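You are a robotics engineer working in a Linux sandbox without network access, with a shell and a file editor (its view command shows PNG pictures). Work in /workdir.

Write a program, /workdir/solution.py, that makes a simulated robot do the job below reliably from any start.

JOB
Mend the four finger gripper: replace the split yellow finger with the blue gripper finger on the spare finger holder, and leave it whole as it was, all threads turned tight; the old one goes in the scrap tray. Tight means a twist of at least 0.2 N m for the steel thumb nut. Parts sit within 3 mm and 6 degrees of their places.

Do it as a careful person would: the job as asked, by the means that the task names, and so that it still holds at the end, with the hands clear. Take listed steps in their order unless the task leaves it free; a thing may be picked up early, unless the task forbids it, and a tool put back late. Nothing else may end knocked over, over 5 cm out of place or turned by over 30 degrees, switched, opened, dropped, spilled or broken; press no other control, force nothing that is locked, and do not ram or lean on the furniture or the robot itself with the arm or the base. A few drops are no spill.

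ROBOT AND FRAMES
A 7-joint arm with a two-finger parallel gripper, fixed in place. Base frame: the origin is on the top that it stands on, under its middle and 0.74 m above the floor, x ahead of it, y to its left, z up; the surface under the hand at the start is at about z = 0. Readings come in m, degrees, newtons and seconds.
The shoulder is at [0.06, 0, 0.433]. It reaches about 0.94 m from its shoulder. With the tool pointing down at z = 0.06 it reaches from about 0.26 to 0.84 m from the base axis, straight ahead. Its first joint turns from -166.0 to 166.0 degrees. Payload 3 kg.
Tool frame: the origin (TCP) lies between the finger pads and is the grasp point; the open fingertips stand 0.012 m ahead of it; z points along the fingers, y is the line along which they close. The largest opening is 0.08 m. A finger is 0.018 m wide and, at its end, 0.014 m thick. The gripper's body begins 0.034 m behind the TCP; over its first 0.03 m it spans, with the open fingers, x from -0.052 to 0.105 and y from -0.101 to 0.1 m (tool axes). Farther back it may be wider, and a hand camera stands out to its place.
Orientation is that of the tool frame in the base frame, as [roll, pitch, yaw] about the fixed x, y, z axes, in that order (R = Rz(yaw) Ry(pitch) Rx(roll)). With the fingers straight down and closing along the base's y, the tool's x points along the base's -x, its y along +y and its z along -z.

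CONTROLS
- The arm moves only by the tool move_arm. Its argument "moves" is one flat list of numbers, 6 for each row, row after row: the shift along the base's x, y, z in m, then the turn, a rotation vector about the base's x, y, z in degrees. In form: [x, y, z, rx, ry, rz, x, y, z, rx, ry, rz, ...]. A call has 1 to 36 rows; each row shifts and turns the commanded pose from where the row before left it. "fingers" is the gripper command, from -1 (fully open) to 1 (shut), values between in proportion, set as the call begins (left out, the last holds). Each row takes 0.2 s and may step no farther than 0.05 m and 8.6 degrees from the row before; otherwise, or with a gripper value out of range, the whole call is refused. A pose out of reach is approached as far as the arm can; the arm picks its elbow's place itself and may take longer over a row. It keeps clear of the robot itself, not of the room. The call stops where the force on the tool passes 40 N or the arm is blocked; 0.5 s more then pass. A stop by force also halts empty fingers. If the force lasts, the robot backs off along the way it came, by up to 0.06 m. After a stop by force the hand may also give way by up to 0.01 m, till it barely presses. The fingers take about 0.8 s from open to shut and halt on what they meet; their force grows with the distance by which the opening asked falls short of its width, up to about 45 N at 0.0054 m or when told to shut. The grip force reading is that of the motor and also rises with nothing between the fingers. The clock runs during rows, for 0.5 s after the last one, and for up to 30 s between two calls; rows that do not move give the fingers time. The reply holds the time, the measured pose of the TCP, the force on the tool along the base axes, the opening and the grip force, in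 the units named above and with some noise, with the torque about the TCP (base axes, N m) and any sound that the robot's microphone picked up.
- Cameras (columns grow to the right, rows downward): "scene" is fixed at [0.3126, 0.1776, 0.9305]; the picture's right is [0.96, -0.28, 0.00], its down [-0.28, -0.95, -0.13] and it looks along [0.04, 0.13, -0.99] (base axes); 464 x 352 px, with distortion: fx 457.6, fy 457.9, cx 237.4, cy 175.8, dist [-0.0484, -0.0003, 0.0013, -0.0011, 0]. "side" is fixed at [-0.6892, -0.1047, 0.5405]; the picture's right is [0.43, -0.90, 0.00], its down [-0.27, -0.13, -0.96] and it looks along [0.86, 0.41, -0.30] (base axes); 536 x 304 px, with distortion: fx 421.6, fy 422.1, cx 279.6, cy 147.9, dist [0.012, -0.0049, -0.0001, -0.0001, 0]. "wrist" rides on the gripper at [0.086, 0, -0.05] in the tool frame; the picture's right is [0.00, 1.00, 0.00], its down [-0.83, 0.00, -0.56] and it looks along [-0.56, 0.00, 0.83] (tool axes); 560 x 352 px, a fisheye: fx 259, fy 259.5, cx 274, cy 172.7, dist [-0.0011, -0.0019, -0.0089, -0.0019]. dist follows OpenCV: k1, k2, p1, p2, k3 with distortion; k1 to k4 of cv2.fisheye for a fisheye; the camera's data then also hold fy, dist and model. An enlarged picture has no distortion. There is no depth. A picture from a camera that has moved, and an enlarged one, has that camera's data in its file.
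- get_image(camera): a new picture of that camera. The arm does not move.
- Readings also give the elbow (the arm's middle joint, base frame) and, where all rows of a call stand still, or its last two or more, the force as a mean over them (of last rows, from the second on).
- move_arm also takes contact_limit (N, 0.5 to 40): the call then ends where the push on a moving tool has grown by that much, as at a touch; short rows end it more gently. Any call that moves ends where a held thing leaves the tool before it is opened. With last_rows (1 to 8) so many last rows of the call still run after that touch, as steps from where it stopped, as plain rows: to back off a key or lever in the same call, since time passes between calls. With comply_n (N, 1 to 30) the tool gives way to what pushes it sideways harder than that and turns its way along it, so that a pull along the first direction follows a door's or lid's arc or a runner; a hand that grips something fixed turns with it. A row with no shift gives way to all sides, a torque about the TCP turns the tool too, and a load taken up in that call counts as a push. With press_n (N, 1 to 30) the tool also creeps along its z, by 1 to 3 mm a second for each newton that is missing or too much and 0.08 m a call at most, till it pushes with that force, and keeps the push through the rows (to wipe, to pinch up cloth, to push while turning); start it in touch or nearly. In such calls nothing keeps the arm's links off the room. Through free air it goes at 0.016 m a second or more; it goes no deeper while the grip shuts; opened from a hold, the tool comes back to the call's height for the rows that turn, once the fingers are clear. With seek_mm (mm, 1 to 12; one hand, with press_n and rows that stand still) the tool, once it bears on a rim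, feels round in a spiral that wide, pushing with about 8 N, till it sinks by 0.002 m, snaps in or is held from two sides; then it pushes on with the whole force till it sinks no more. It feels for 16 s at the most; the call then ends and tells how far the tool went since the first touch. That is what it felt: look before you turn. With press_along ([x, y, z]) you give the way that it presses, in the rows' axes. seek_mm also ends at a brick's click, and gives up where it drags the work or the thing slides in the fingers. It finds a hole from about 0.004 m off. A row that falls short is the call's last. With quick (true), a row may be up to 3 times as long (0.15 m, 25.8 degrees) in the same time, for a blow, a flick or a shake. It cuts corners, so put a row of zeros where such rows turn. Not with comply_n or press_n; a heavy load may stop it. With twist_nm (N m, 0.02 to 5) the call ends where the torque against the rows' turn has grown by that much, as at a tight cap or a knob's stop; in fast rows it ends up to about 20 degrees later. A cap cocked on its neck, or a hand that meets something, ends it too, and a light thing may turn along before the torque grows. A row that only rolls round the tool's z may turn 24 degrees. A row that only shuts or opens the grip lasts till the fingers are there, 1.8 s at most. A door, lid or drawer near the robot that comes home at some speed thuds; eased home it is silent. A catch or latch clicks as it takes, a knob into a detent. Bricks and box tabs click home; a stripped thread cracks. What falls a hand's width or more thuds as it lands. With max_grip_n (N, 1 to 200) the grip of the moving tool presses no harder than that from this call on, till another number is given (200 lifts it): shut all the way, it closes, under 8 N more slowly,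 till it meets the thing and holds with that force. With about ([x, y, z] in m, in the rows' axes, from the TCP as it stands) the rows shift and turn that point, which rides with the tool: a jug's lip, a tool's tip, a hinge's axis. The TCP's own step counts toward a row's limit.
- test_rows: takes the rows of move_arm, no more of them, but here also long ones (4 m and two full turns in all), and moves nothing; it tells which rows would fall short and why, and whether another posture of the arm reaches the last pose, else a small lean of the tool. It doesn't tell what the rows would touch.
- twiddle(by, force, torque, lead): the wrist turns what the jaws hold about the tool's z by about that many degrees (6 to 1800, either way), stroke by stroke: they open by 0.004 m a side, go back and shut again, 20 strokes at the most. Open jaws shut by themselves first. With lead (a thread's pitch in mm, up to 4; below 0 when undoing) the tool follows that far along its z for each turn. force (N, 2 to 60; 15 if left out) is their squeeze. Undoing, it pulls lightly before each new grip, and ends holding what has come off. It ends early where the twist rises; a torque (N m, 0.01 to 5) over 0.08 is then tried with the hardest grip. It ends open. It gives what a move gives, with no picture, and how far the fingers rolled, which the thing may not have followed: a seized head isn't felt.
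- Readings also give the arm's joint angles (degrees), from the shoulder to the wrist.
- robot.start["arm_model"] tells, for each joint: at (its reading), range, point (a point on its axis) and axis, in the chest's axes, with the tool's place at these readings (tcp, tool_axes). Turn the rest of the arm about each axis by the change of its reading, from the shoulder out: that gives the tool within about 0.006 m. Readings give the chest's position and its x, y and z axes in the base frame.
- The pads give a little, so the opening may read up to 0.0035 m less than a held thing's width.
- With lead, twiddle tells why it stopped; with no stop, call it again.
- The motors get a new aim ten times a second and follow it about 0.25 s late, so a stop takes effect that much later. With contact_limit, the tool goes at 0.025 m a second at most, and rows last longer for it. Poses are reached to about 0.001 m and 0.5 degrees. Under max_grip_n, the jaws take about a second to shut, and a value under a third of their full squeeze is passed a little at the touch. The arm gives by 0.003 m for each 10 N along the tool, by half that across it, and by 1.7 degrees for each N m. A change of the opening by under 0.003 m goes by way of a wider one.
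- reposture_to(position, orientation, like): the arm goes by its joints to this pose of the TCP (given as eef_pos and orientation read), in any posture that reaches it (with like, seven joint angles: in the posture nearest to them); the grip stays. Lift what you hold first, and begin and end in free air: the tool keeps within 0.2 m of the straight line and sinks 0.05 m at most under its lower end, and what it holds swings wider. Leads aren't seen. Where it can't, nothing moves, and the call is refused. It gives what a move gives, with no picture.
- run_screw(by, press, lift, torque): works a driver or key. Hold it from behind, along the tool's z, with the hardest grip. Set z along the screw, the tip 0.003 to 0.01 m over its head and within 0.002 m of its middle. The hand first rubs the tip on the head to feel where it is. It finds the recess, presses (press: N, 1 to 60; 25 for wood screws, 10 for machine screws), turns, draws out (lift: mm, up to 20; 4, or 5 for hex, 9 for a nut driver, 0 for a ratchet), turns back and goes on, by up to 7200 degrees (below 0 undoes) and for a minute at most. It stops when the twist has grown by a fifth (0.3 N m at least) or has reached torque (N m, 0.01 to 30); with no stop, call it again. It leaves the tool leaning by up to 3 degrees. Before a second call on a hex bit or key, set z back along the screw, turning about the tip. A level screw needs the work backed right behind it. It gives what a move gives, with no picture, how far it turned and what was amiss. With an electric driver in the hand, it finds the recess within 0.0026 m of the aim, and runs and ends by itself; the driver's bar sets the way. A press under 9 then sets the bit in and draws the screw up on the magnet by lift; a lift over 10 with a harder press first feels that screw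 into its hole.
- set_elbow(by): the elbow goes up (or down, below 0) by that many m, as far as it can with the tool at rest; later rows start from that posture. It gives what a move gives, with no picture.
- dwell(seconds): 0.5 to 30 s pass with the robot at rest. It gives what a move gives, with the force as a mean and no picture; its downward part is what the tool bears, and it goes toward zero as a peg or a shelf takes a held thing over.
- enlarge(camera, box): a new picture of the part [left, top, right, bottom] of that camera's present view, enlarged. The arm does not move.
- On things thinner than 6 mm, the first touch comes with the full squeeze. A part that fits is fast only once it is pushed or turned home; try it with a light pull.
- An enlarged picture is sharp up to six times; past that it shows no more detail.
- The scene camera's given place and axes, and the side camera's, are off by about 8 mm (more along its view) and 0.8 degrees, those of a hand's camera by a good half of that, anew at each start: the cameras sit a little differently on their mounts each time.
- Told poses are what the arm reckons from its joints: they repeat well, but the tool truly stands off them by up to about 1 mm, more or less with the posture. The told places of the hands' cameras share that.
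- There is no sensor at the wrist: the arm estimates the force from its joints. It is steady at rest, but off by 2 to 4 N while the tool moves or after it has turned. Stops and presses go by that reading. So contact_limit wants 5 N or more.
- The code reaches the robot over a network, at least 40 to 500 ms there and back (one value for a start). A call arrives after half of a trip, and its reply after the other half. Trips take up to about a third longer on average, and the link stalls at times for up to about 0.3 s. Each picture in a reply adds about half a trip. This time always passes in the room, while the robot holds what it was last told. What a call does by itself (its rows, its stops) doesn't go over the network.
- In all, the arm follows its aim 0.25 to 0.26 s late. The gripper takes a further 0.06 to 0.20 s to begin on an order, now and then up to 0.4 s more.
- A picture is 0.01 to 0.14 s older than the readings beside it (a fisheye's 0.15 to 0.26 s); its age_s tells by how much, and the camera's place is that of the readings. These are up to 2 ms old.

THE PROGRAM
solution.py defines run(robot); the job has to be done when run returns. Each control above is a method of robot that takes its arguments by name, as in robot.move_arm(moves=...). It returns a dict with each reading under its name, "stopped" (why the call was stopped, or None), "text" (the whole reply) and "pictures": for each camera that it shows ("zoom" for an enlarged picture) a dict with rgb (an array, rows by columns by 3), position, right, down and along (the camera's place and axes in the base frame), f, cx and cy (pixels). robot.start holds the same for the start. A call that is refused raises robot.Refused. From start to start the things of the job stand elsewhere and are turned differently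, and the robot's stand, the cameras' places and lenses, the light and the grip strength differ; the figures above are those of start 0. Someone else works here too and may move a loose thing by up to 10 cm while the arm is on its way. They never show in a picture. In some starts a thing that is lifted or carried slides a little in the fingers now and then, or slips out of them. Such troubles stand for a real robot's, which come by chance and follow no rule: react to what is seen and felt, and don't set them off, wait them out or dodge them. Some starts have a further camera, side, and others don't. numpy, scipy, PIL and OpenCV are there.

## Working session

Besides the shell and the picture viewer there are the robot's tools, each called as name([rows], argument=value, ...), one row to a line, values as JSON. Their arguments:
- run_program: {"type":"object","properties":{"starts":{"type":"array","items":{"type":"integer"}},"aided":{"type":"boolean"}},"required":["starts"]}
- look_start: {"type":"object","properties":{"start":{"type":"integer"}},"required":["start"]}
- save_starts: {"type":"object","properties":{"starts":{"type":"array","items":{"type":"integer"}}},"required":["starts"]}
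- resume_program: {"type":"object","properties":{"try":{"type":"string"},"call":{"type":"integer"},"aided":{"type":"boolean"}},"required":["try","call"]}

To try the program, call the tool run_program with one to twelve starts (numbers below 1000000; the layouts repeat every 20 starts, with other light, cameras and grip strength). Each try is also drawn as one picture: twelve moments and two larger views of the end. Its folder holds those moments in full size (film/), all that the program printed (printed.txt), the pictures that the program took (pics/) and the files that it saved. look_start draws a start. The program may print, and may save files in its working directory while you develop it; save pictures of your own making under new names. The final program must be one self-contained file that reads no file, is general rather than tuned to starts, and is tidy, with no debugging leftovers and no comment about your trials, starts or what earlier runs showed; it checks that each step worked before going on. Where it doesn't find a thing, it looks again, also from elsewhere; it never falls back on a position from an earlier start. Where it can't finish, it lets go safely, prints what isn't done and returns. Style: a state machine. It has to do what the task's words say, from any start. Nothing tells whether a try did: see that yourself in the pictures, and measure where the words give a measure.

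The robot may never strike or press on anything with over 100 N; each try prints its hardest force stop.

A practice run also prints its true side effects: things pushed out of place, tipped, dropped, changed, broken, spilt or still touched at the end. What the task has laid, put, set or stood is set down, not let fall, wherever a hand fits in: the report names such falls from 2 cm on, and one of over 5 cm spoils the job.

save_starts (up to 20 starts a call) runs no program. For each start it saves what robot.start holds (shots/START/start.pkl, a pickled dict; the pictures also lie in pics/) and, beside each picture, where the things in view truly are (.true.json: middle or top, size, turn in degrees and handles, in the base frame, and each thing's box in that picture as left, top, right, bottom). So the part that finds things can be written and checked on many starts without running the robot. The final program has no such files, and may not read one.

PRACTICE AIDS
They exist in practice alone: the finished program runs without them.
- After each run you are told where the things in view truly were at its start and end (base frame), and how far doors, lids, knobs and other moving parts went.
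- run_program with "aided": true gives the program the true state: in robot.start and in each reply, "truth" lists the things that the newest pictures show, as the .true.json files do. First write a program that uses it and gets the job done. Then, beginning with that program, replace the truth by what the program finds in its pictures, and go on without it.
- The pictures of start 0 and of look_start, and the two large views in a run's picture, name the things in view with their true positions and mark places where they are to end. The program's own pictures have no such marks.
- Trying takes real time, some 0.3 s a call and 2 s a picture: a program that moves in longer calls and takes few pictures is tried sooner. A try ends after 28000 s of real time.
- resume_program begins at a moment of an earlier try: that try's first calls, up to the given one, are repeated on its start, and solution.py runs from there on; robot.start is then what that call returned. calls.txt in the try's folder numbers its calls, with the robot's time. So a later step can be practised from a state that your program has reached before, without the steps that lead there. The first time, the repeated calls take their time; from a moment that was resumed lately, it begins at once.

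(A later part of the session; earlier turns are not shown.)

```bash
cd /workdir; grep -B14 -m1 "reach: the arm" runs/052_start539/log.txt | cut -c1-150 | grep -v "fit best_of"; grep -A8 "lift split" runs/052_start539/log.txt | cut -c1-150|head -n 9; echo; awk '/lift spare/{p=1} /reach retainer/{if(p&&c++>0)exit} p' runs/052_start520/log.txt | cut -c1-140 | awk '{k=$0; gsub(/[-0-9. ]+/,"",k); if(k!=q||k!~/touch/) print; else n++; q=k}' | head -n 90
```

```text
   recognise split yellow finger [414, 418] [446.3 367.   49. ] 1.46 [385.1 402.   14.6] yaw 61.6 tilt 93.6
[418 t851 cpu87] inspect  
   fit confirm [421, 425] q 0.90 [-0.2  0.2 -0. ] [-0.2 -0.1  0.6]
   fit confirm [421, 425] q 0.94 [ 0.   0.3 -0.6] [-0.2 -0.4  0.5]
   fit confirm [421, 425] q 0.86 [-0.   0.2 -0.7] [ 0.3 -0.2  0.3]
[425 t873 cpu88] reach split yellow finger 
reach: the arm has no way to get there
[396 t799 cpu74] lift split yellow finger 
[399 t803 cpu74] carry split yellow finger 
   sound 400 ['heard: thud']
carry: the part slipped out of the jaws
[400 t808 cpu75] recover split yellow finger 
[402 t810 cpu75] search  
   fit best_of [408, 411] q 0.28 [-1.  -1.1  0.1] [-0.2 -0.9  3.8]
   fit best_of [408, 411] q 0.31 [-0.7  0.7  0.3] [-1.7 -0.4 -6.3]
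   fit best_of [408, 411] q 0.26 [-0.3 -0.   0. ] [-1.4 -0.5  6.9]

[473 t929 cpu94] lift spare blue finger 
[476 t934 cpu94] carry spare blue finger 
   swing [ 125.   22.  -96.  132. -149.  -26.  108.] True
   swing [  59.  -30.   -4.  163.   11.   51. -170.] True
   swing [  55.  -12.    4.  167.    4.   26. -169.] True
[502 t967 cpu95] insert spare blue finger -> [233.1 289.8  66. ] yaw 135.3 tilt 0.0
   fit locate_in_hand [504] q 0.86 [0.9 2.8 0.9] [-1.9  0.2 -0. ]
   fit seat_offset [504] q 0.96 [0.3 0.2 1. ] [0.  0.  0.2]
   touch 511 at [234.2 290.  150.3] for 144.3 insert
insert: the spare blue finger does not come to rest on its seat
[511 t978 cpu95] recover spare blue finger 
[512 t982 cpu95] carry spare blue finger 
[513 t984 cpu95] insert spare blue finger -> [233.1 289.8  66. ] yaw 135.3 tilt 0.0
   fit locate_in_hand [515] q 0.87 [-0.   0.1  0.2] [-0.1 -0.3 -0.1]
   fit seat_offset [515] q 0.98 [ 0.3 -0.   1. ] [0.  0.  0.1]
   touch 522 at [233.8 289.2 150.3] for 144.8 slide
insert: the spare blue finger does not go in
[596 t1094 cpu96] recover spare blue finger 
[597 t1097 cpu96] carry spare blue finger 
[598 t1099 cpu96] insert spare blue finger -> [233.1 289.8  66. ] yaw 135.3 tilt 0.0
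   fit locate_in_hand [600] q 0.89 [-0.5  0.9  0.4] [-0.7 -0.5  0.2]
   fit seat_offset [600] q 0.93 [0.6 0.2 1.1] [0.  0.  0.2]
   touch 606 at [233.4 289.2 151.1] for 149.4 slide
insert: the spare blue finger does not go in
[681 t1208 cpu97] recover spare blue finger 
[682 t1212 cpu97] carry spare blue finger 
[683 t1214 cpu97] insert spare blue finger -> [233.1 289.8  66. ] yaw 135.3 tilt 0.0
   fit locate_in_hand [685] q 0.81 [ 0.6 -0.3  1.6] [ 0.1  0.2 -0. ]
   fit seat_offset [685] q 0.95 [ 0.4 -0.1  1.1] [0.  0.  0.2]
   touch 692 at [233.7 288.7 152.9] for 151.9 slide
insert: the spare blue finger does not go in
[764 t1318 cpu98] recover spare blue finger 
[765 t1321 cpu98] carry spare blue finger 
[766 t1323 cpu98] insert spare blue finger -> [233.1 289.8  66. ] yaw 135.3 tilt 0.0
   fit locate_in_hand [768] q 0.82 [-0.1  1.3  0.7] [-1.  -0.2  0.1]
   fit seat_offset [768] q 0.95 [0.5 0.1 1. ] [0.  0.  0.2]
   touch 775 at [233.7 288.2 153. ] for 148.4 slide
insert: the spare blue finger does not go in
[850 t1432 cpu99] recover spare blue finger 
[851 t1435 cpu99] carry spare blue finger 
[855 t1445 cpu99] set_down spare blue finger -> [532.9 415.2   0. ] yaw 135.3 tilt 0.0
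   fit locate_in_hand [856] q 0.80 [-0.4  0.7  0.3] [-0.6 -0.2  0.3]
   touch 859 at [533.  413.3  87.7] for 78.1 set_down
[859 t1452 cpu99] release spare blue finger 
   fit confirm [864] q 0.77 [-1.4 -1.5  0. ] [ 0.  -0.  -0.6]
[864 t1458 cpu99] reach spare blue finger 
   fit confirm [869] q 0.67 [-0.1  1.3  0. ] [-0.   0.   0.1]
   fit confirm [872] q 0.68 [ 0.2 -0.2  0. ] [-0.  0.  0.]
[874 t1476 cpu101] lift spare blue finger 
[877 t1481 cpu101] carry spare blue finger 
[879 t1490 cpu101] insert spare blue finger -> [233.1 289.8  66. ] yaw 135.3 tilt 0.0
   fit locate_in_hand [881] q 0.70 [ 0.7 -1.6 -1.3] [0.9 0.4 0.6]
   fit seat_offset [881] q 0.97 [-0.6  0.2  1.1] [0. 0. 0.]
   touch 888 at [233.1 289.9 146.3] for 141.3 insert
[888 t1502 cpu101] release spare blue finger 
   fit confirm [893] q 0.88 [-0.7  0.4  1.1] [ 0.   0.4 -0. ]
[893 t1507 cpu101] reach retainer plate 
   fit confirm [898] q 0.73 [0.5 0.  0. ] [-0.   0.  -0.1]
   fit confirm [901] q 0.73 [ 0.4 -0.   0. ] [ 0. -0.  0.]
[903 t1524 cpu102] lift retainer plate 
[906 t1528 cpu102] carry retainer plate 
[907 t1534 cpu103] insert retainer plate -> [265.  286.4  76. ] yaw 45.3 tilt 0.0
   fit locate_in_hand [909] q 0.87 [ 0.8 -0.6 -0.9] [-0.2  0.1 -0.2]
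   touch 973 at [310.4 332.9  86.5] for 84.4 slide
   touch 976 at [310.6 332.9  86.5] for 80.5 insert
[976 t1606 cpu105] release retainer plate 
   fit confirm [981] q 0.87 [-0.5  0.   0.5] [ 0.1 -0.  -0.1]
[981 t1612 cpu105] reach far spacer 
   fit confirm [986] q 0.95 [-0.1  0.3  0. ] [-0.  0. -0.]
   fit confirm [989] q 0.88 [ 0.8 -0.2  0. ] [ 0. -0.  0.]
[991 t1630 cpu107] lift far spacer 
[994 t1634 cpu107] carry far spacer 
[995 t1640 cpu108] insert far spacer -> [312.8 334.8  85. ] yaw 45.2 tilt 0.0
   fit locate_in_hand [997] q 0.92 [ 0.4  0.  -0. ] [ 0.  -1.6  0. ]
   fit seat_offset [997] q 0.70 [-0.   0.8  0.1] [0. 0. 0.]
   touch 1007 at [313.4 335.7  95.8] for 89.9 insert
[1007 t1655 cpu108] release far spacer 
   fit confirm [1012] q 0.92 [ 0.5 -0.   2.2] [-0.   0.1  0. ]
[1012 t1661 cpu108] reach near spacer 
   fit confirm [1017] q 0.92 [0.6 0.5 0. ] [-0.  0.  0.]
   fit confirm [1020] q 0.85 [-0.1 -0.7  0. ] [-0.  0.  0.]
[1022 t1688 cpu118] lift near spacer 
[1025 t1692 cpu118] carry near spacer 
[1027 t1702 cpu119] insert near spacer -> [217.1 238.1  85. ] yaw -14.6 tilt 0.0
   fit locate_in_hand [1029] q 0.18 [-0.5  0.2 -0.1] [-0.1 -0.2 -0.1]
   fit locate_in_hand [1029] q 0.82 [ 1.2 -0.4  3.6] [ 1.3 -0.6  0.7]
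   fit seat_offset [1029] q 0.75 [-0.7  0.6  0.2] [0. 0. 0.]
   touch 1039 at [215.2 237.  107.6] for 104.1 slide
   touch 1079 at [214.7 237.   99.2] for 93.2 insert
[1079 t1769 cpu119] release near spacer 
```

```bash
cd /workdir; grep -B12 -A12 "does not come to rest" runs/052_start531/log.txt | cut -c1-140; echo; grep -B6 -A10 -m1 "fell short" runs/052_start534/log.txt | cut -c1-140; echo; grep -B5 -A7 "slipped" runs/052_start533/log.txt | cut -c1-140
```

```text
[417 t874 cpu83] reach spare blue finger 
   swing [ 75.  39. -53.  90.  46.  85. -30.] True
   swing [ 60. -35.  10. 161.  -8.  70. -23.] True
   swing [ 59.   1.   5. 164. -15.  24. -23.] True
   fit confirm [434] q 0.71 [-1.1  1.   0. ] [ 0.   0.  -0.2]
   fit confirm [437] q 0.71 [ 0. -0.  0.] [-0.  -0.  -0.2]
[439 t902 cpu86] lift spare blue finger 
[442 t906 cpu86] carry spare blue finger 
[443 t911 cpu86] insert spare blue finger -> [303.8 219.1  65.4] yaw 135.2 tilt 0.0
   fit locate_in_hand [445] q 0.69 [ 1.5 -3.   0.7] [2.2 0.7 0.2]
   fit seat_offset [445] q 0.95 [-0.4  0.5  1.2] [0. 0. 0.]
   touch 453 at [304.6 220.2 148.8] for 142.8 insert
insert: the spare blue finger does not come to rest on its seat
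[453 t923 cpu86] recover spare blue finger 
[454 t927 cpu86] carry spare blue finger 
[455 t929 cpu86] insert spare blue finger -> [303.8 219.1  65.4] yaw 135.2 tilt 0.0
   fit locate_in_hand [457] q 0.81 [-0.5 -0.5  0.9] [ 0.7 -0.1  0.8]
   fit seat_offset [457] q 0.95 [-0.4  0.3  1.1] [ 0.  0. -0.]
   touch 463 at [305.  219.  148.8] for 144.0 slide
   touch 464 at [305.1 219.1 148.8] for 142.8 insert
[464 t940 cpu87] release spare blue finger 
   fit confirm [469] q 0.84 [0.2 0.3 1.8] [-0.   0.2  0.7]
[469 t946 cpu87] reach retainer plate 
   fit confirm [474] q 0.71 [0.  0.3 0. ] [-0.  -0.  -0.1]
   fit confirm [477] q 0.12 [-1.5 -1.2  0. ] [-0.  -0.  -0.2]

   fit confirm [505] q 0.89 [-0.2  0.1  0. ] [ 0.  -0.  -0.3]
[507 t1047 cpu123] lift spare blue finger 
[510 t1052 cpu123] carry spare blue finger 
[512 t1063 cpu124] insert spare blue finger -> [304.1 219.5  65.7] yaw 134.9 tilt 0.0
   fit locate_in_hand [514] q 0.84 [ 0.3  2.1 -0.1] [-1.1  0.1 -0.5]
   fit seat_offset [514] q 0.97 [-0.  -0.2  0.9] [0.  0.  0.1]
insert: the arm fell short of its aim
[515 t1066 cpu124] recover spare blue finger 
[516 t1068 cpu124] carry spare blue finger 
   swing [  91.  -46.  -53.  163.  -49.   54. -146.] True
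   swing [  71.  -28.  -50.  153. -156.  -23.  -27.] True
   swing [  74.    8.  -39.  145. -159.  -21.  -28.] True
[533 t1089 cpu125] insert spare blue finger -> [304.1 219.5  65.7] yaw 134.9 tilt 0.0
   fit locate_in_hand [535] q 0.86 [ 0.5  0.6 -0.2] [-0.5  0.9 -0.2]
   fit seat_offset [535] q 0.96 [-0.1 -0.5  0.9] [0. 0. 0.]
   touch 542 at [305.1 218.9 147.3] for 141.5 insert
[542 t1100 cpu125] release spare blue finger 

[187 t392 cpu47] loosen near thumb nut 
[288 t605 cpu48] lift near thumb nut 
[291 t608 cpu48] carry near thumb nut 
[294 t617 cpu49] set_down near thumb nut -> [421.2 512.7   7.5] yaw 44.8 tilt 0.0
   fit locate_in_hand [295] q 0.88 [ 0.2  0.3 -0.1] [-0.1  0.1 -0.1]
set_down: the part slipped out of the jaws
[297 t620 cpu49] recover near thumb nut 
[300 t632 cpu49] search  
   fit best_of [307, 310] q 0.66 [-0.4 -0.4 -0.1] [-0.3  0.2  1. ]
   fit best_of [307, 310] q 0.24 [-1.9  0.8  0.2] [ 0.1 -0.  -3.3]
   fit best_of [307, 310] q 0.22 [ 0.2 -0.9 -0.5] [ 0.8 -0.2 -2.3]
   fit best_of [307, 310] q 0.24 [ 1.1 -1.1 -1. ] [ 0.  -0.   8.6]
   fit best_of [307, 310] q 0.23 [-1.4  0.3  0.3] [-1.   0.4  6.3]
```

```bash
cd /workdir && ls && wc -l src/*.py && cat build.py
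```

```text
build.py
d1.txt
d2.txt
dall.txt
dev
drift.npy
dry.py
dryall.sh
e1.py
e10.py
e11.py
e2.py
e3.py
e4.py
e5.py
e6.py
e7.py
e8.py
e9.py
mont.py
nooks.json
o1.txt
o2.txt
p1.py
p2.py
p3.py
pics
push0.pkl
push1.pkl
runs
shots
solution.py
src
src_0440
src_0930
src_1200
src_1400
src_1530
src_push
start0
t1.py
t10.py
t11.py
t12.py
t13.py
t14.py
t15.py
t16.py
t17.py
t18.py
t19.py
t2.py
t20.py
t21.py
t22.py
t23.py
t24.py
t25.py
t26.py
t27.py
t28.py
t29.py
t3.py
t30.py
t31.py
t4.py
t40.py
t41.py
t42.py
t43.py
t44.py
t45.py
t46.py
t47.py
t48.py
t49.py
t5.py
t50.py
t51.py
t52.py
t53.py
t54.py
t55.py
t56.py
t57.py
t58.py
t59.py
t6.py
t60.py
t61.py
t62.py
t63.py
t64.py
t65.py
t66.py
t67.py
t68.py
t69.py
t7.py
t70.py
t71.py
t72.py
t73.py
t74.py
t75.py
t76.py
t77.py
t78.py
t79.py
t8.py
t80.py
t81.py
t82.py
t83.py
t84.py
t85.py
t86.py
t87.py
t88.py
t89.py
t9.py
t90.py
t91.py
t92.py
t93.py
t94.py
t95.py
tips0.pkl
tips1.pkl
tr.py
v
   135 src/10_geom.py
    76 src/20_kin.py
   162 src/30_shapes.py
   232 src/40_vision.py
   168 src/45_finding.py
    63 src/50_parts.py
   109 src/55_arm.py
   222 src/60_pilot.py
   234 src/65_eyes.py
   159 src/70_plans.py
   407 src/80_job.py
  1967 total
"""build.py [final] | [extra=file] [snap=path] [code=...]"""
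import sys,glob,base64,os
s=''.join(open(f).read() for f in sorted(glob.glob('src/*.py')))
exec(open('dev/lint.py').read()); lint(s)
a=dict(x.split('=',1) if '=' in x else (x,1) for x in sys.argv[1:])
if 'final' not in a:
    s+=open('dev/shim.py').read()
    if 'snap' in a:
        f=glob.glob(a['snap']+'*.snap'); f.sort(key=os.path.getmtime); f=f[-1]; n,st=os.path.basename(f)[1:-5].split('_',1)
        s+='SNAP=%r; SNAP_N=%d; SNAP_STATE=%r\n'%(base64.b64encode(open(f,'rb').read()).decode(),int(n),st); print(f,int(n),st)
    if 'extra' in a: s+=open(a['extra']).read()
    if 'code' in a: s+=a['code']+'\n'
open('solution.py','w').write(s); compile(s,'solution.py','exec')
```

```bash
cd /workdir && cat src/80_job.py
```

```text
# ---------------------------------------------------------------- the job

THREAD = 0.0075                     # length over which a nut runs on its stud
LEAD = 0.00125 * 2 * SWEEP / 360    # how far it runs in one stroke
STEP = 0.005                        # how far a part slides in its guides between two looks
NUDGES = [(0, 0), (0, 0.0008), (0, -0.0008), (0.0008, 0), (-0.0008, 0), (0, 0), *circle(0.0014, count=8), *circle(0.0023, count=12)]
GENTLE = 20.0                       # N with which the jaws meet a nut that cannot give way
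TRIES = 40                          # searches for and grips on one part
TWIST = 0.45                        # N m; the reading is rough, so this is well over the 0.2 N m that are asked


class Job:
    """The state machine. Each state is a method that returns the next one."""

    def __init__(self, robot):
        self.arm = Arm(robot)
        self.pilot = Pilot(self.arm, robot.start)
        self.eyes = Eyes(self.arm, self.pilot)
        self.tray = Part("scrap tray", SCRAP_TRAY, lost=True)
        self.planner = Planner(self.pilot, self.eyes, self.tray)
        self.parts, self.views = [], []     # the gripper's parts in the order of assembly; wide views not yet out of date
        self.scrap = self.due = self.part = self.width = self.target = None
        self.setbacks = 0
        self.shaken = self.inspected = False    # since the last inspection: something has fallen; nothing has been touched

    def run(self, state):
        while state:
            try:
                state = state()
            except Exception as trouble:
                print(f"{state.__name__}: {trouble}")
                if isinstance(trouble, Slipped):
                    self.forget_held()
                    self.shaken = True
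                elif not isinstance(trouble, NoWay):
                    self.pilot.balked.append(self.pilot.goal)
                self.setbacks += 1
                state = None if state == self.give_up else self.recover if self.setbacks < 25 else self.give_up

    def done(self, part):
        if part.lost or part is self.pilot.held:
            return False
        if part is self.scrap:
            inside = apply(inverse(self.tray.place) @ part.place, part.shape.vertices)
            return (np.abs(inside[:, :2]) < (0.074, 0.054)).all() and inside[:, 2].min() < 0.01
        return part.seated and (part.tight or part.kind is not THUMB_NUT)

    def blinded(self):
        """The plate, when it is held, covers the camera's view."""
        return self.pilot.held is not None and self.pilot.held.kind is RETAINER

    def forget_held(self):
        if part := self.pilot.held:
            part.place, part.lost, self.pilot.held = self.arm.tool @ self.pilot.grasp, True, None

    def landings(self, part, tool, grasp, width):
        """Cost and pose of the places where the part could go next, and the state that puts it there."""
        home = []
        if part is self.scrap:
            home = [(cost, place, self.set_down) for cost, place in self.planner.in_tray(part, tool, grasp, width)]
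        elif part is self.due and not part.lost:
            home = [(cost, place, self.insert) for cost, place in self.planner.on_seat(part, tool, grasp, width)]
        yield from home
        yield from ((cost + 6 * (part is self.due), place, self.set_down) for cost, place in self.planner.on_table(part, tool, grasp, width))

    def errands(self, cost, tool, width):
        """The cheapest places to put the part from this grip. It costs more to leave that open."""
        grasp = inverse(tool) @ self.part.place
        landings = list(islice(self.landings(self.part, tool, grasp, width), 3))
        return [(cost + extra, tool, grasp, width, place) for extra, place, *_ in landings + [(first[0] + 3, None) for first in landings[:1]]]

    def plans(self, cost, tool, grasp, width, place):
        """Choices for the pilot that begin with this grip on the part, and from which the arm can go straight on to the place."""
        part, planner = self.part, self.planner
        here, ways = [*planner.sweep(part, tool), self.over(part, part.place, grasp)], [[]]
        if place is not None:
            routes = self.pilot.routes(here[-1], self.over(part, place, grasp), (part, grasp))
            ways = [way + planner.sweep(part, place @ inverse(grasp)) for way in routes]
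        return [(cost + 0.3 * rank, planner.above(tool, None, 0.05), here + way, grasp, width) for rank, way in enumerate(ways)]

    def over(self, part, place, grasp):
        """The tool's pose at which the part, so gripped, is free above the place."""
        return self.planner.above(place @ inverse(grasp), (part, grasp), self.headroom(part, place) + 0.005)

    def headroom(self, part, place):
        """How far the part has to rise from this place to be free."""
        over_seat = apart(place, part.seat) < 0.015 and place[2, 3] > 0.05
        return max(0.015, part.seat[2, 3] + part.kind.entry + 0.012 - place[2, 3]) if over_seat else 0.015

    # States

    def survey(self):
        """Finds the gripper, the leaflet behind it and the bare table."""
        self.pilot.fixtures, self.pilot.parts, self.pilot.leaflet = [(STAND, SAME)], [], None
        base, split, view = self.eyes.find_base()
        self.views = self.eyes.map_bench(base, view)
        near, far = sorted(STUDS, key=lambda stud: np.linalg.norm(apply(base, (*stud, 0))[:2] - SHOULDER))
        self.scrap = Part("split yellow finger", YELLOW_FINGER, 0, slot_pose(split))
        spare = Part("spare blue finger", BLUE_FINGER, 0, slot_pose(split), lost=True)
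        parts = [self.scrap, spare, *(Part("blue finger", BLUE_FINGER, 0, slot_pose(slot)) for slot in SLOTS if slot != split),
                 Part("retainer plate", RETAINER, 1, pose((0, 0, PLATE_Z))),
                 Part("far spacer", RED_SPACER, 2, pose((*far, SPACER_Z))), Part("near spacer", RED_SPACER, 2, pose((*near, SPACER_Z))),
                 Part("near thumb nut", THUMB_NUT, 3, pose((*near, NUT_Z)), threaded=True),
                 Part("far thumb nut", THUMB_NUT, 3, pose((*far, NUT_Z)), threaded=True)]
        group = [(BODY, SAME)] + [(part.shape, part.seat) for part in parts if part is not spare]
        self.pilot.fixtures = [(STAND, SAME)] + [(shape, base @ place) for shape, place in group]
        self.eyes.calibrate(base, group, self.views)
        base = self.eyes.base
        for part in parts:
            part.seat = base @ part.seat
            part.place = None if part.lost else part.seat.copy()
        self.pilot.fixtures = [(STAND, SAME), (BODY, base)] + [(STUD, base @ pose((*stud, 0))) for stud in STUDS]
        self.parts, self.pilot.parts = parts, [self.tray, *parts]
        return self.choose

    def choose(self):
        """Decides what comes next: the lowest part that is not in order, or first whatever holds it down."""
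        if self.pilot.missing() and not self.blinded():
            return self.search
        self.views = []
        if self.planner.kept is None:
            self.planner.keep_room_for(next(part for part in self.parts if part.kind is RETAINER))
        self.due = next((part for part in self.parts if not self.done(part)), None)
        if self.pilot.held:
            return self.carry
        if self.shaken or self.due is None:
            return self.finish if self.inspected and not self.shaken else self.inspect
        self.inspected = False
        covered = self.due.mounted or self.due is not self.scrap
        self.part = next((part for part in self.parts[::-1] if covered and part.layer > self.due.layer and part.mounted), self.due)
        self.part.tries += 1
        return self.reach if self.part.tries < TRIES else self.give_up

    def search(self):
        """Looks for a lost part, first where it was and then all round."""
        part = self.pilot.missing()[0]
        part.tries += 1
        centre = (self.eyes.base if part.place is None else part.place)[:3, 3]
        tour, tried = [], []
        for radius, count, turn in ((0.2, 6, 0), (0.33, 8, -60)):
            tour += [(centre, turn), (centre, 60), *((apply(self.eyes.base, (*offset, 0)), turn) for offset in circle(radius, count=count))]
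        for stop in [*self.views, *tour] if part.tries < TRIES else ():
            with suppress(NoWay):
                view = stop if isinstance(stop, View) else self.eyes.overview(*stop)
                for point in ([part.shape.middle(part.seat)] if part.mounted else []) + self.eyes.sightings(view, part)[:3]:
                    if sum(np.linalg.norm(point - other) < 0.02 for other in tried) < 3:
                        tried.append(point)
                        if self.eyes.examine(part, point):
                            return self.choose
        print(f"The {part.name} is nowhere to be found.")
        return self.give_up

    def reach(self):
        """Takes the open jaws round the part, by a grip from which it can also be put where it has to go."""
        part = self.part
        grips = self.planner.grips(part, tilt_of(part.place) > 30 and part is not self.scrap)
        *_, grasp, self.width = self.pilot.go(in_order(in_order(islice(grips, 40), self.errands), self.plans))
        self.arm.spread(self.width + SLACK)
        if not self.eyes.watch(self.arm.look()):
            return self.choose
        for _ in range(1 if part.mounted else 2):       # a loose part may be moved until the last moment
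            if not self.eyes.confirm(part):
                return self.choose
            tool = self.gripping(part, grasp)
            self.arm.follow([at_height(tool, self.arm.tool[2, 3]), raised(tool, 0.032)])
        if not self.arm.feel(tool[2, 3], 0.003):
            part.lost = True
            raise Trouble(f"the jaws met something on their way round the {part.name}")
        if part.kind is THUMB_NUT and part.mounted and part is self.due and not part.tight:
            return self.tighten
        return self.loosen if part.threaded else self.lift

    def gripping(self, part, grasp):
        """The tool's pose for the grip on the part as it is now seen, with the jaws' closing line level."""
        tool, hover = part.place @ inverse(grasp), self.arm.aim
        turn = 0 if part.round and abs(part.place[2, 2]) > 0.8 else wrap(heading(tool[:3, 1]) - heading(hover[:3, 1]))
        return pose(tool[:3, 3] - hover[:3, 3]) @ spun(hover, turn)

    def stroke(self, middle, way, **limits):
        """Turns the nut by one stroke, anticlockwise for way 1. True if a limit ended the stroke."""
        self.arm.move(spun(middle, -way * SWEEP), wait=1, fingers=1 - (self.width + 0.009) / 0.04)
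        self.arm.move(wait=1, fingers=1.0, max_grip_n=GENTLE)
        stopped = self.arm.move(spun(middle, way * SWEEP), wait=1, max_grip_n=self.part.kind.squeeze, **limits)
        if abs(self.arm.opening - self.width) > 0.004:
            self.part.lost = True
            raise Trouble(f"the {self.part.name} is not between the jaws")
        return stopped

    def cramped(self, middle):
        """Whether the arm's posture, which creeps from stroke to stroke, leaves too little room for another."""
        return self.pilot.ease(self.arm.joints[None], [self.arm.tool, *self.planner.sweep(self.part, middle)])[0] < 1

    def follows_pull(self):
        """Whether the gripped nut follows a light pull. If it doesn't, the hand lets up again."""
        start, z = self.arm.aim, self.arm.tool[2, 3]
        self.arm.move(raised(start, 0.0025), raised(start, 0.0025))
        if self.arm.tool[2, 3] - z > 0.0015:
            return True
        self.arm.move(start)
        return False

    def loosen(self):
        """Undoes a nut until it comes off the end of its stud."""
        nut, middle, start = self.part, self.arm.aim, self.part.place
        nut.tight, left = False, nut.seat[2, 3] + THREAD - start[2, 3]
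        for rise in np.arange(1, 70) * LEAD:
            self.stroke(raised(middle, min(rise, left)), 1)
            nut.place = raised(start, min(rise, left))
            if rise > left - 0.0005 and self.follows_pull():
                nut.threaded, nut.place = False, raised(start, self.arm.tool[2, 3] - middle[2, 3])
                return self.lift
            if self.cramped(middle):
                return self.release
        nut.lost = True
        raise Trouble(f"the {nut.name} does not come loose")

    def lift(self):
        """Grips the part and draws it straight up until it is free."""
        part, arm = self.part, self.arm
        arm.shut(part.kind.squeeze)
        if abs(arm.opening - self.width) > 0.004:
            part.lost = True
            raise Trouble(f"the {part.name} is not between the jaws")
        gripped, seated = arm.tool, part.seated
        self.pilot.held, self.pilot.grasp = part, inverse(gripped) @ part.place
        part.lost = abs(self.pilot.grasp[1, 2]) > 0.17 and not part.mounted      # gripped askew, it may have turned
        top = part.place[2, 3] + self.headroom(part, part.place)
        if part.kind is RETAINER and part.mounted:
            freed = self.slide(at_height(levelled(part.place), part.seat[2, 3]), top - part.seat[2, 3], 2 * STEP)
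        else:
            freed = arm.feel(gripped[2, 3] + top - part.place[2, 3], 0.004, limit=10)
        if not freed:
            arm.feel(gripped[2, 3], 0.002)
            part.threaded = part.kind is THUMB_NUT and part.mounted
            self.forget_held()
            raise Trouble(f"the {part.name} does not come free")
        if part.kind is RETAINER and seated:
            self.pilot.grasp = self.eyes.locate_in_hand(self.eyes.look_at_hand())
            offset = apply(gripped @ self.pilot.grasp @ inverse(part.seat), gripped[:3, 3]) - gripped[:3, 3]
            part.seat[:2, 3] += np.clip(offset[:2] / 2, -0.0007, 0.0007)
        return self.carry

    def carry(self):
        """Takes the held part over its next place, and checks that all is as expected there."""
        part, arm, grasp = self.pilot.held, self.arm, self.pilot.grasp
        *_, self.target, state = self.pilot.go((cost, self.over(part, place, grasp), self.planner.sweep(part, place @ inverse(grasp)), place, state)
                                               for cost, place, state in islice(self.landings(part, arm.tool, grasp, self.width), 60))
        if abs(arm.opening - self.width) > 0.005:
            raise Slipped(f"the {part.name} is no longer between the jaws")
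        if state == self.set_down and not self.blinded():
            if not self.eyes.watch(arm.look()) or part is self.scrap and not self.eyes.confirm(self.tray):
                return self.choose
        return state

    def set_down(self):
        """Lowers the held part until the table or the tray takes it."""
        part, arm = self.pilot.held, self.arm
        if not part.lost:
            self.pilot.grasp = self.eyes.locate_in_hand(self.eyes.look_at_hand())
        put = self.target @ inverse(self.pilot.grasp)
        hovers = part is not self.scrap and (part.shape.bottom(self.target) > 0.001 or tilt_of(self.target) > 2)
        arm.follow([at_height(put, arm.tool[2, 3]), raised(put, 0.1 if part.lost else 0.03)])
        if arm.feel(put[2, 3] + 0.004, 0.003) and arm.feel(put[2, 3] - 0.006 * (not hovers), 0.001) and not hovers:
            raise Trouble(f"nothing takes the weight of the {part.name}")
        if arm.tool[2, 3] > put[2, 3] + (0.02 if part.lost else 0.005):
            self.eyes.map.block(part.shape.middle(self.target))
            raise Trouble(f"something is in the way of the {part.name}")
        part.place, part.lost = self.target, hovers or part.lost
        return self.release

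    def slide(self, line, end, step):
        """Moves the held part, kept level, up or down to the height `end` over the pose `line`. True if it gets there.

        Where the part catches, it backs off and tries again a little to the side. The plate turns in the jaws
        before a catch can be felt, so it is looked at after each step.
        """
        part, arm, pilot = self.pilot.held, self.arm, self.pilot
        way, nudges = np.sign(step), list(NUDGES)
        height, caught_at = self.extreme(line, 1), None
        while nudges and way * (end - height) > 0:
            put = line @ inverse(pilot.grasp)
            if way < 0 and self.planner.tightness(part, put, self.width, part) is None:
                return False
            put = pose(line[:3, :2] @ nudges[0]) @ put
            shift, turn = difference(arm.aim, raised(put, height))
            if np.linalg.norm(shift) > 0.0003 or np.linalg.norm(turn) > 0.15:
                arm.move(at_height(arm.aim, put[2, 3] + height), raised(put, height), contact_limit=15)
            free = arm.feel(put[2, 3] + height + step, abs(step) / 4 + 1e-6, 6 if way < 0 else 10)
            turned = part.kind is RETAINER and self.eyes.moved_in_hand()
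            if not turned and (free or way * (arm.tool[2, 3] - put[2, 3] - end) > 0):
                height += step
                if height > part.kind.entry + 0.001:
                    arm.trim()
                if caught_at is not None and way * (height - caught_at) > 0.003:
                    line, nudges, caught_at = pose(line[:3, :2] @ nudges[0]) @ line, list(NUDGES), None
            else:
                caught_at, nudges = self.extreme(line, -way), nudges[1:]
                height = caught_at - way * 0.002
        return bool(nudges)

    def extreme(self, line, way):
        """By how much the held part's highest (way 1) or lowest point is higher than at the pose `line`."""
        now, there = (way * apply(place, self.pilot.held.shape.vertices)[:, 2] for place in (self.arm.tool @ self.pilot.grasp, line))
        return way * (now.max() - there.max())

    def insert(self):
        """Lowers the held part to its seat, or a nut to the start of its thread."""
        part, arm = self.pilot.held, self.arm
        view = self.eyes.look_at_hand(part.seat)
        self.pilot.grasp = self.eyes.locate_in_hand(view)
        line = self.target if self.blinded() else pose(self.eyes.seat_offset(view)) @ self.target
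        put, rest = line @ inverse(self.pilot.grasp), THREAD * (part.kind is THUMB_NUT)
        arm.follow([at_height(put, arm.tool[2, 3]), raised(put, part.kind.entry + 0.012)])
        if not self.slide(line, rest + 0.0028, -STEP):
            raise Trouble(f"the {part.name} does not go in")
        arm.feel(arm.tool[2, 3] - 0.006, 0.001)
        if abs(self.extreme(self.target, -1) - rest) > 0.003:
            raise Trouble(f"the {part.name} does not come to rest on its seat")
        part.place = raised(self.target, rest)
        return self.tighten if part.kind is THUMB_NUT else self.release

    def tighten(self):
        """Runs a nut down its stud, and on until it has withstood the twist three times.

        Weak jaws slip on the nut before the full twist is reached, so less is asked with each further stroke.
        """
        nut, arm = self.part, self.arm
        middle, start, left, firm = arm.aim, nut.place, nut.place[2, 3] - nut.seat[2, 3], 0
        if self.pilot.held:
            arm.move(spun(middle, -SWEEP))
        self.pilot.held = None
        for count in range(1, int(left / LEAD) + 20):
            drop, beyond = min(count * LEAD, left), count - left / LEAD
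            twist = float(np.interp(beyond, (4, 12), (TWIST, 0.3)))
            firm += self.stroke(raised(middle, -drop), -1, twist_nm=twist, swing=4.3 if beyond > -2 else 8.51) and beyond > -1
            nut.threaded, nut.place = True, raised(start, -drop)
            if count == 3 and beyond < -8 and self.follows_pull():
                nut.threaded, self.pilot.held, self.pilot.grasp = False, nut, inverse(middle) @ start
                raise Trouble(f"the {nut.name} does not take to its thread")
            if firm == 3:
                nut.place, nut.tight = nut.seat.copy(), True
                return self.release
            if count > 3 and not firm and self.cramped(middle):
                return self.release
        nut.lost = True
        raise Trouble(f"the {nut.name} does not get tight")

    def release(self):
        """Lets go, rises and looks whether the part stands as it should."""
        part, arm = self.part, self.arm
        self.pilot.held = None
        arm.spread(self.width + SLACK)
        if not arm.feel(arm.tool[2, 3] + 0.03, 0.004, limit=8):
            raise Trouble("the hand is caught")
        arm.follow([self.planner.above(arm.tool, None, 0.03)])
        if not part.lost:
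            self.eyes.confirm(part)
        return self.choose

    def recover(self):
        """Backs straight out after a setback."""
        arm = self.arm
        if not self.pilot.held:
            arm.spread(max(arm.opening, (self.width or 0) + SLACK))
        arm.wary = not arm.feel(max(arm.tool[2, 3] + 0.01, 0.21), 0.004, limit=12) or arm.wary
        return self.choose if self.parts else self.survey

    def inspect(self):
        """Looks over the gripper from two sides, and into the tray."""
        views = []
        for _ in range(2):
            self.pilot.go_to_see(apply(self.eyes.base, (0, 0, 0.1)), 0.22, (10, 30), views)
            views.append(self.arm.look())
            self.eyes.watch(views[-1])
        for part in self.parts:
            if part.mounted and not part.round:
                self.eyes.confirm(part, views)
        if self.due is None and not self.scrap.lost:
            self.pilot.go_to_see(self.scrap.shape.middle(self.scrap.place), 0.26, (10, 30), thing=self.scrap)
            self.eyes.confirm(self.tray)
            self.eyes.confirm(self.scrap)
        self.shaken, self.inspected = False, True
        return self.choose

    def finish(self):
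        self.arm.follow([at_height(self.arm.tool, max(self.arm.tool[2, 3], 0.28))])
        print("Done: the spare finger is in, both nuts are tight and the split finger is in the scrap tray.")

    def give_up(self):
        """Puts down what is held, clears the hand and tells what is left."""
        arm, left = self.arm, [part.name for part in self.parts if not self.done(part)]
        print("Not done:", ", ".join(left) if left else "the last inspection" if self.parts else "the whole job")
        self.due = None
        if self.pilot.held:
            with suppress(Trouble, arm.robot.Refused):
                self.carry()
            with suppress(Trouble):
                arm.feel(0.0, 0.002)
            arm.spread(self.width + SLACK)
        arm.feel(max(arm.tool[2, 3] + 0.01, 0.28), 0.004, limit=12)


def run(robot):
    job = Job(robot)
    job.run(job.survey)
```

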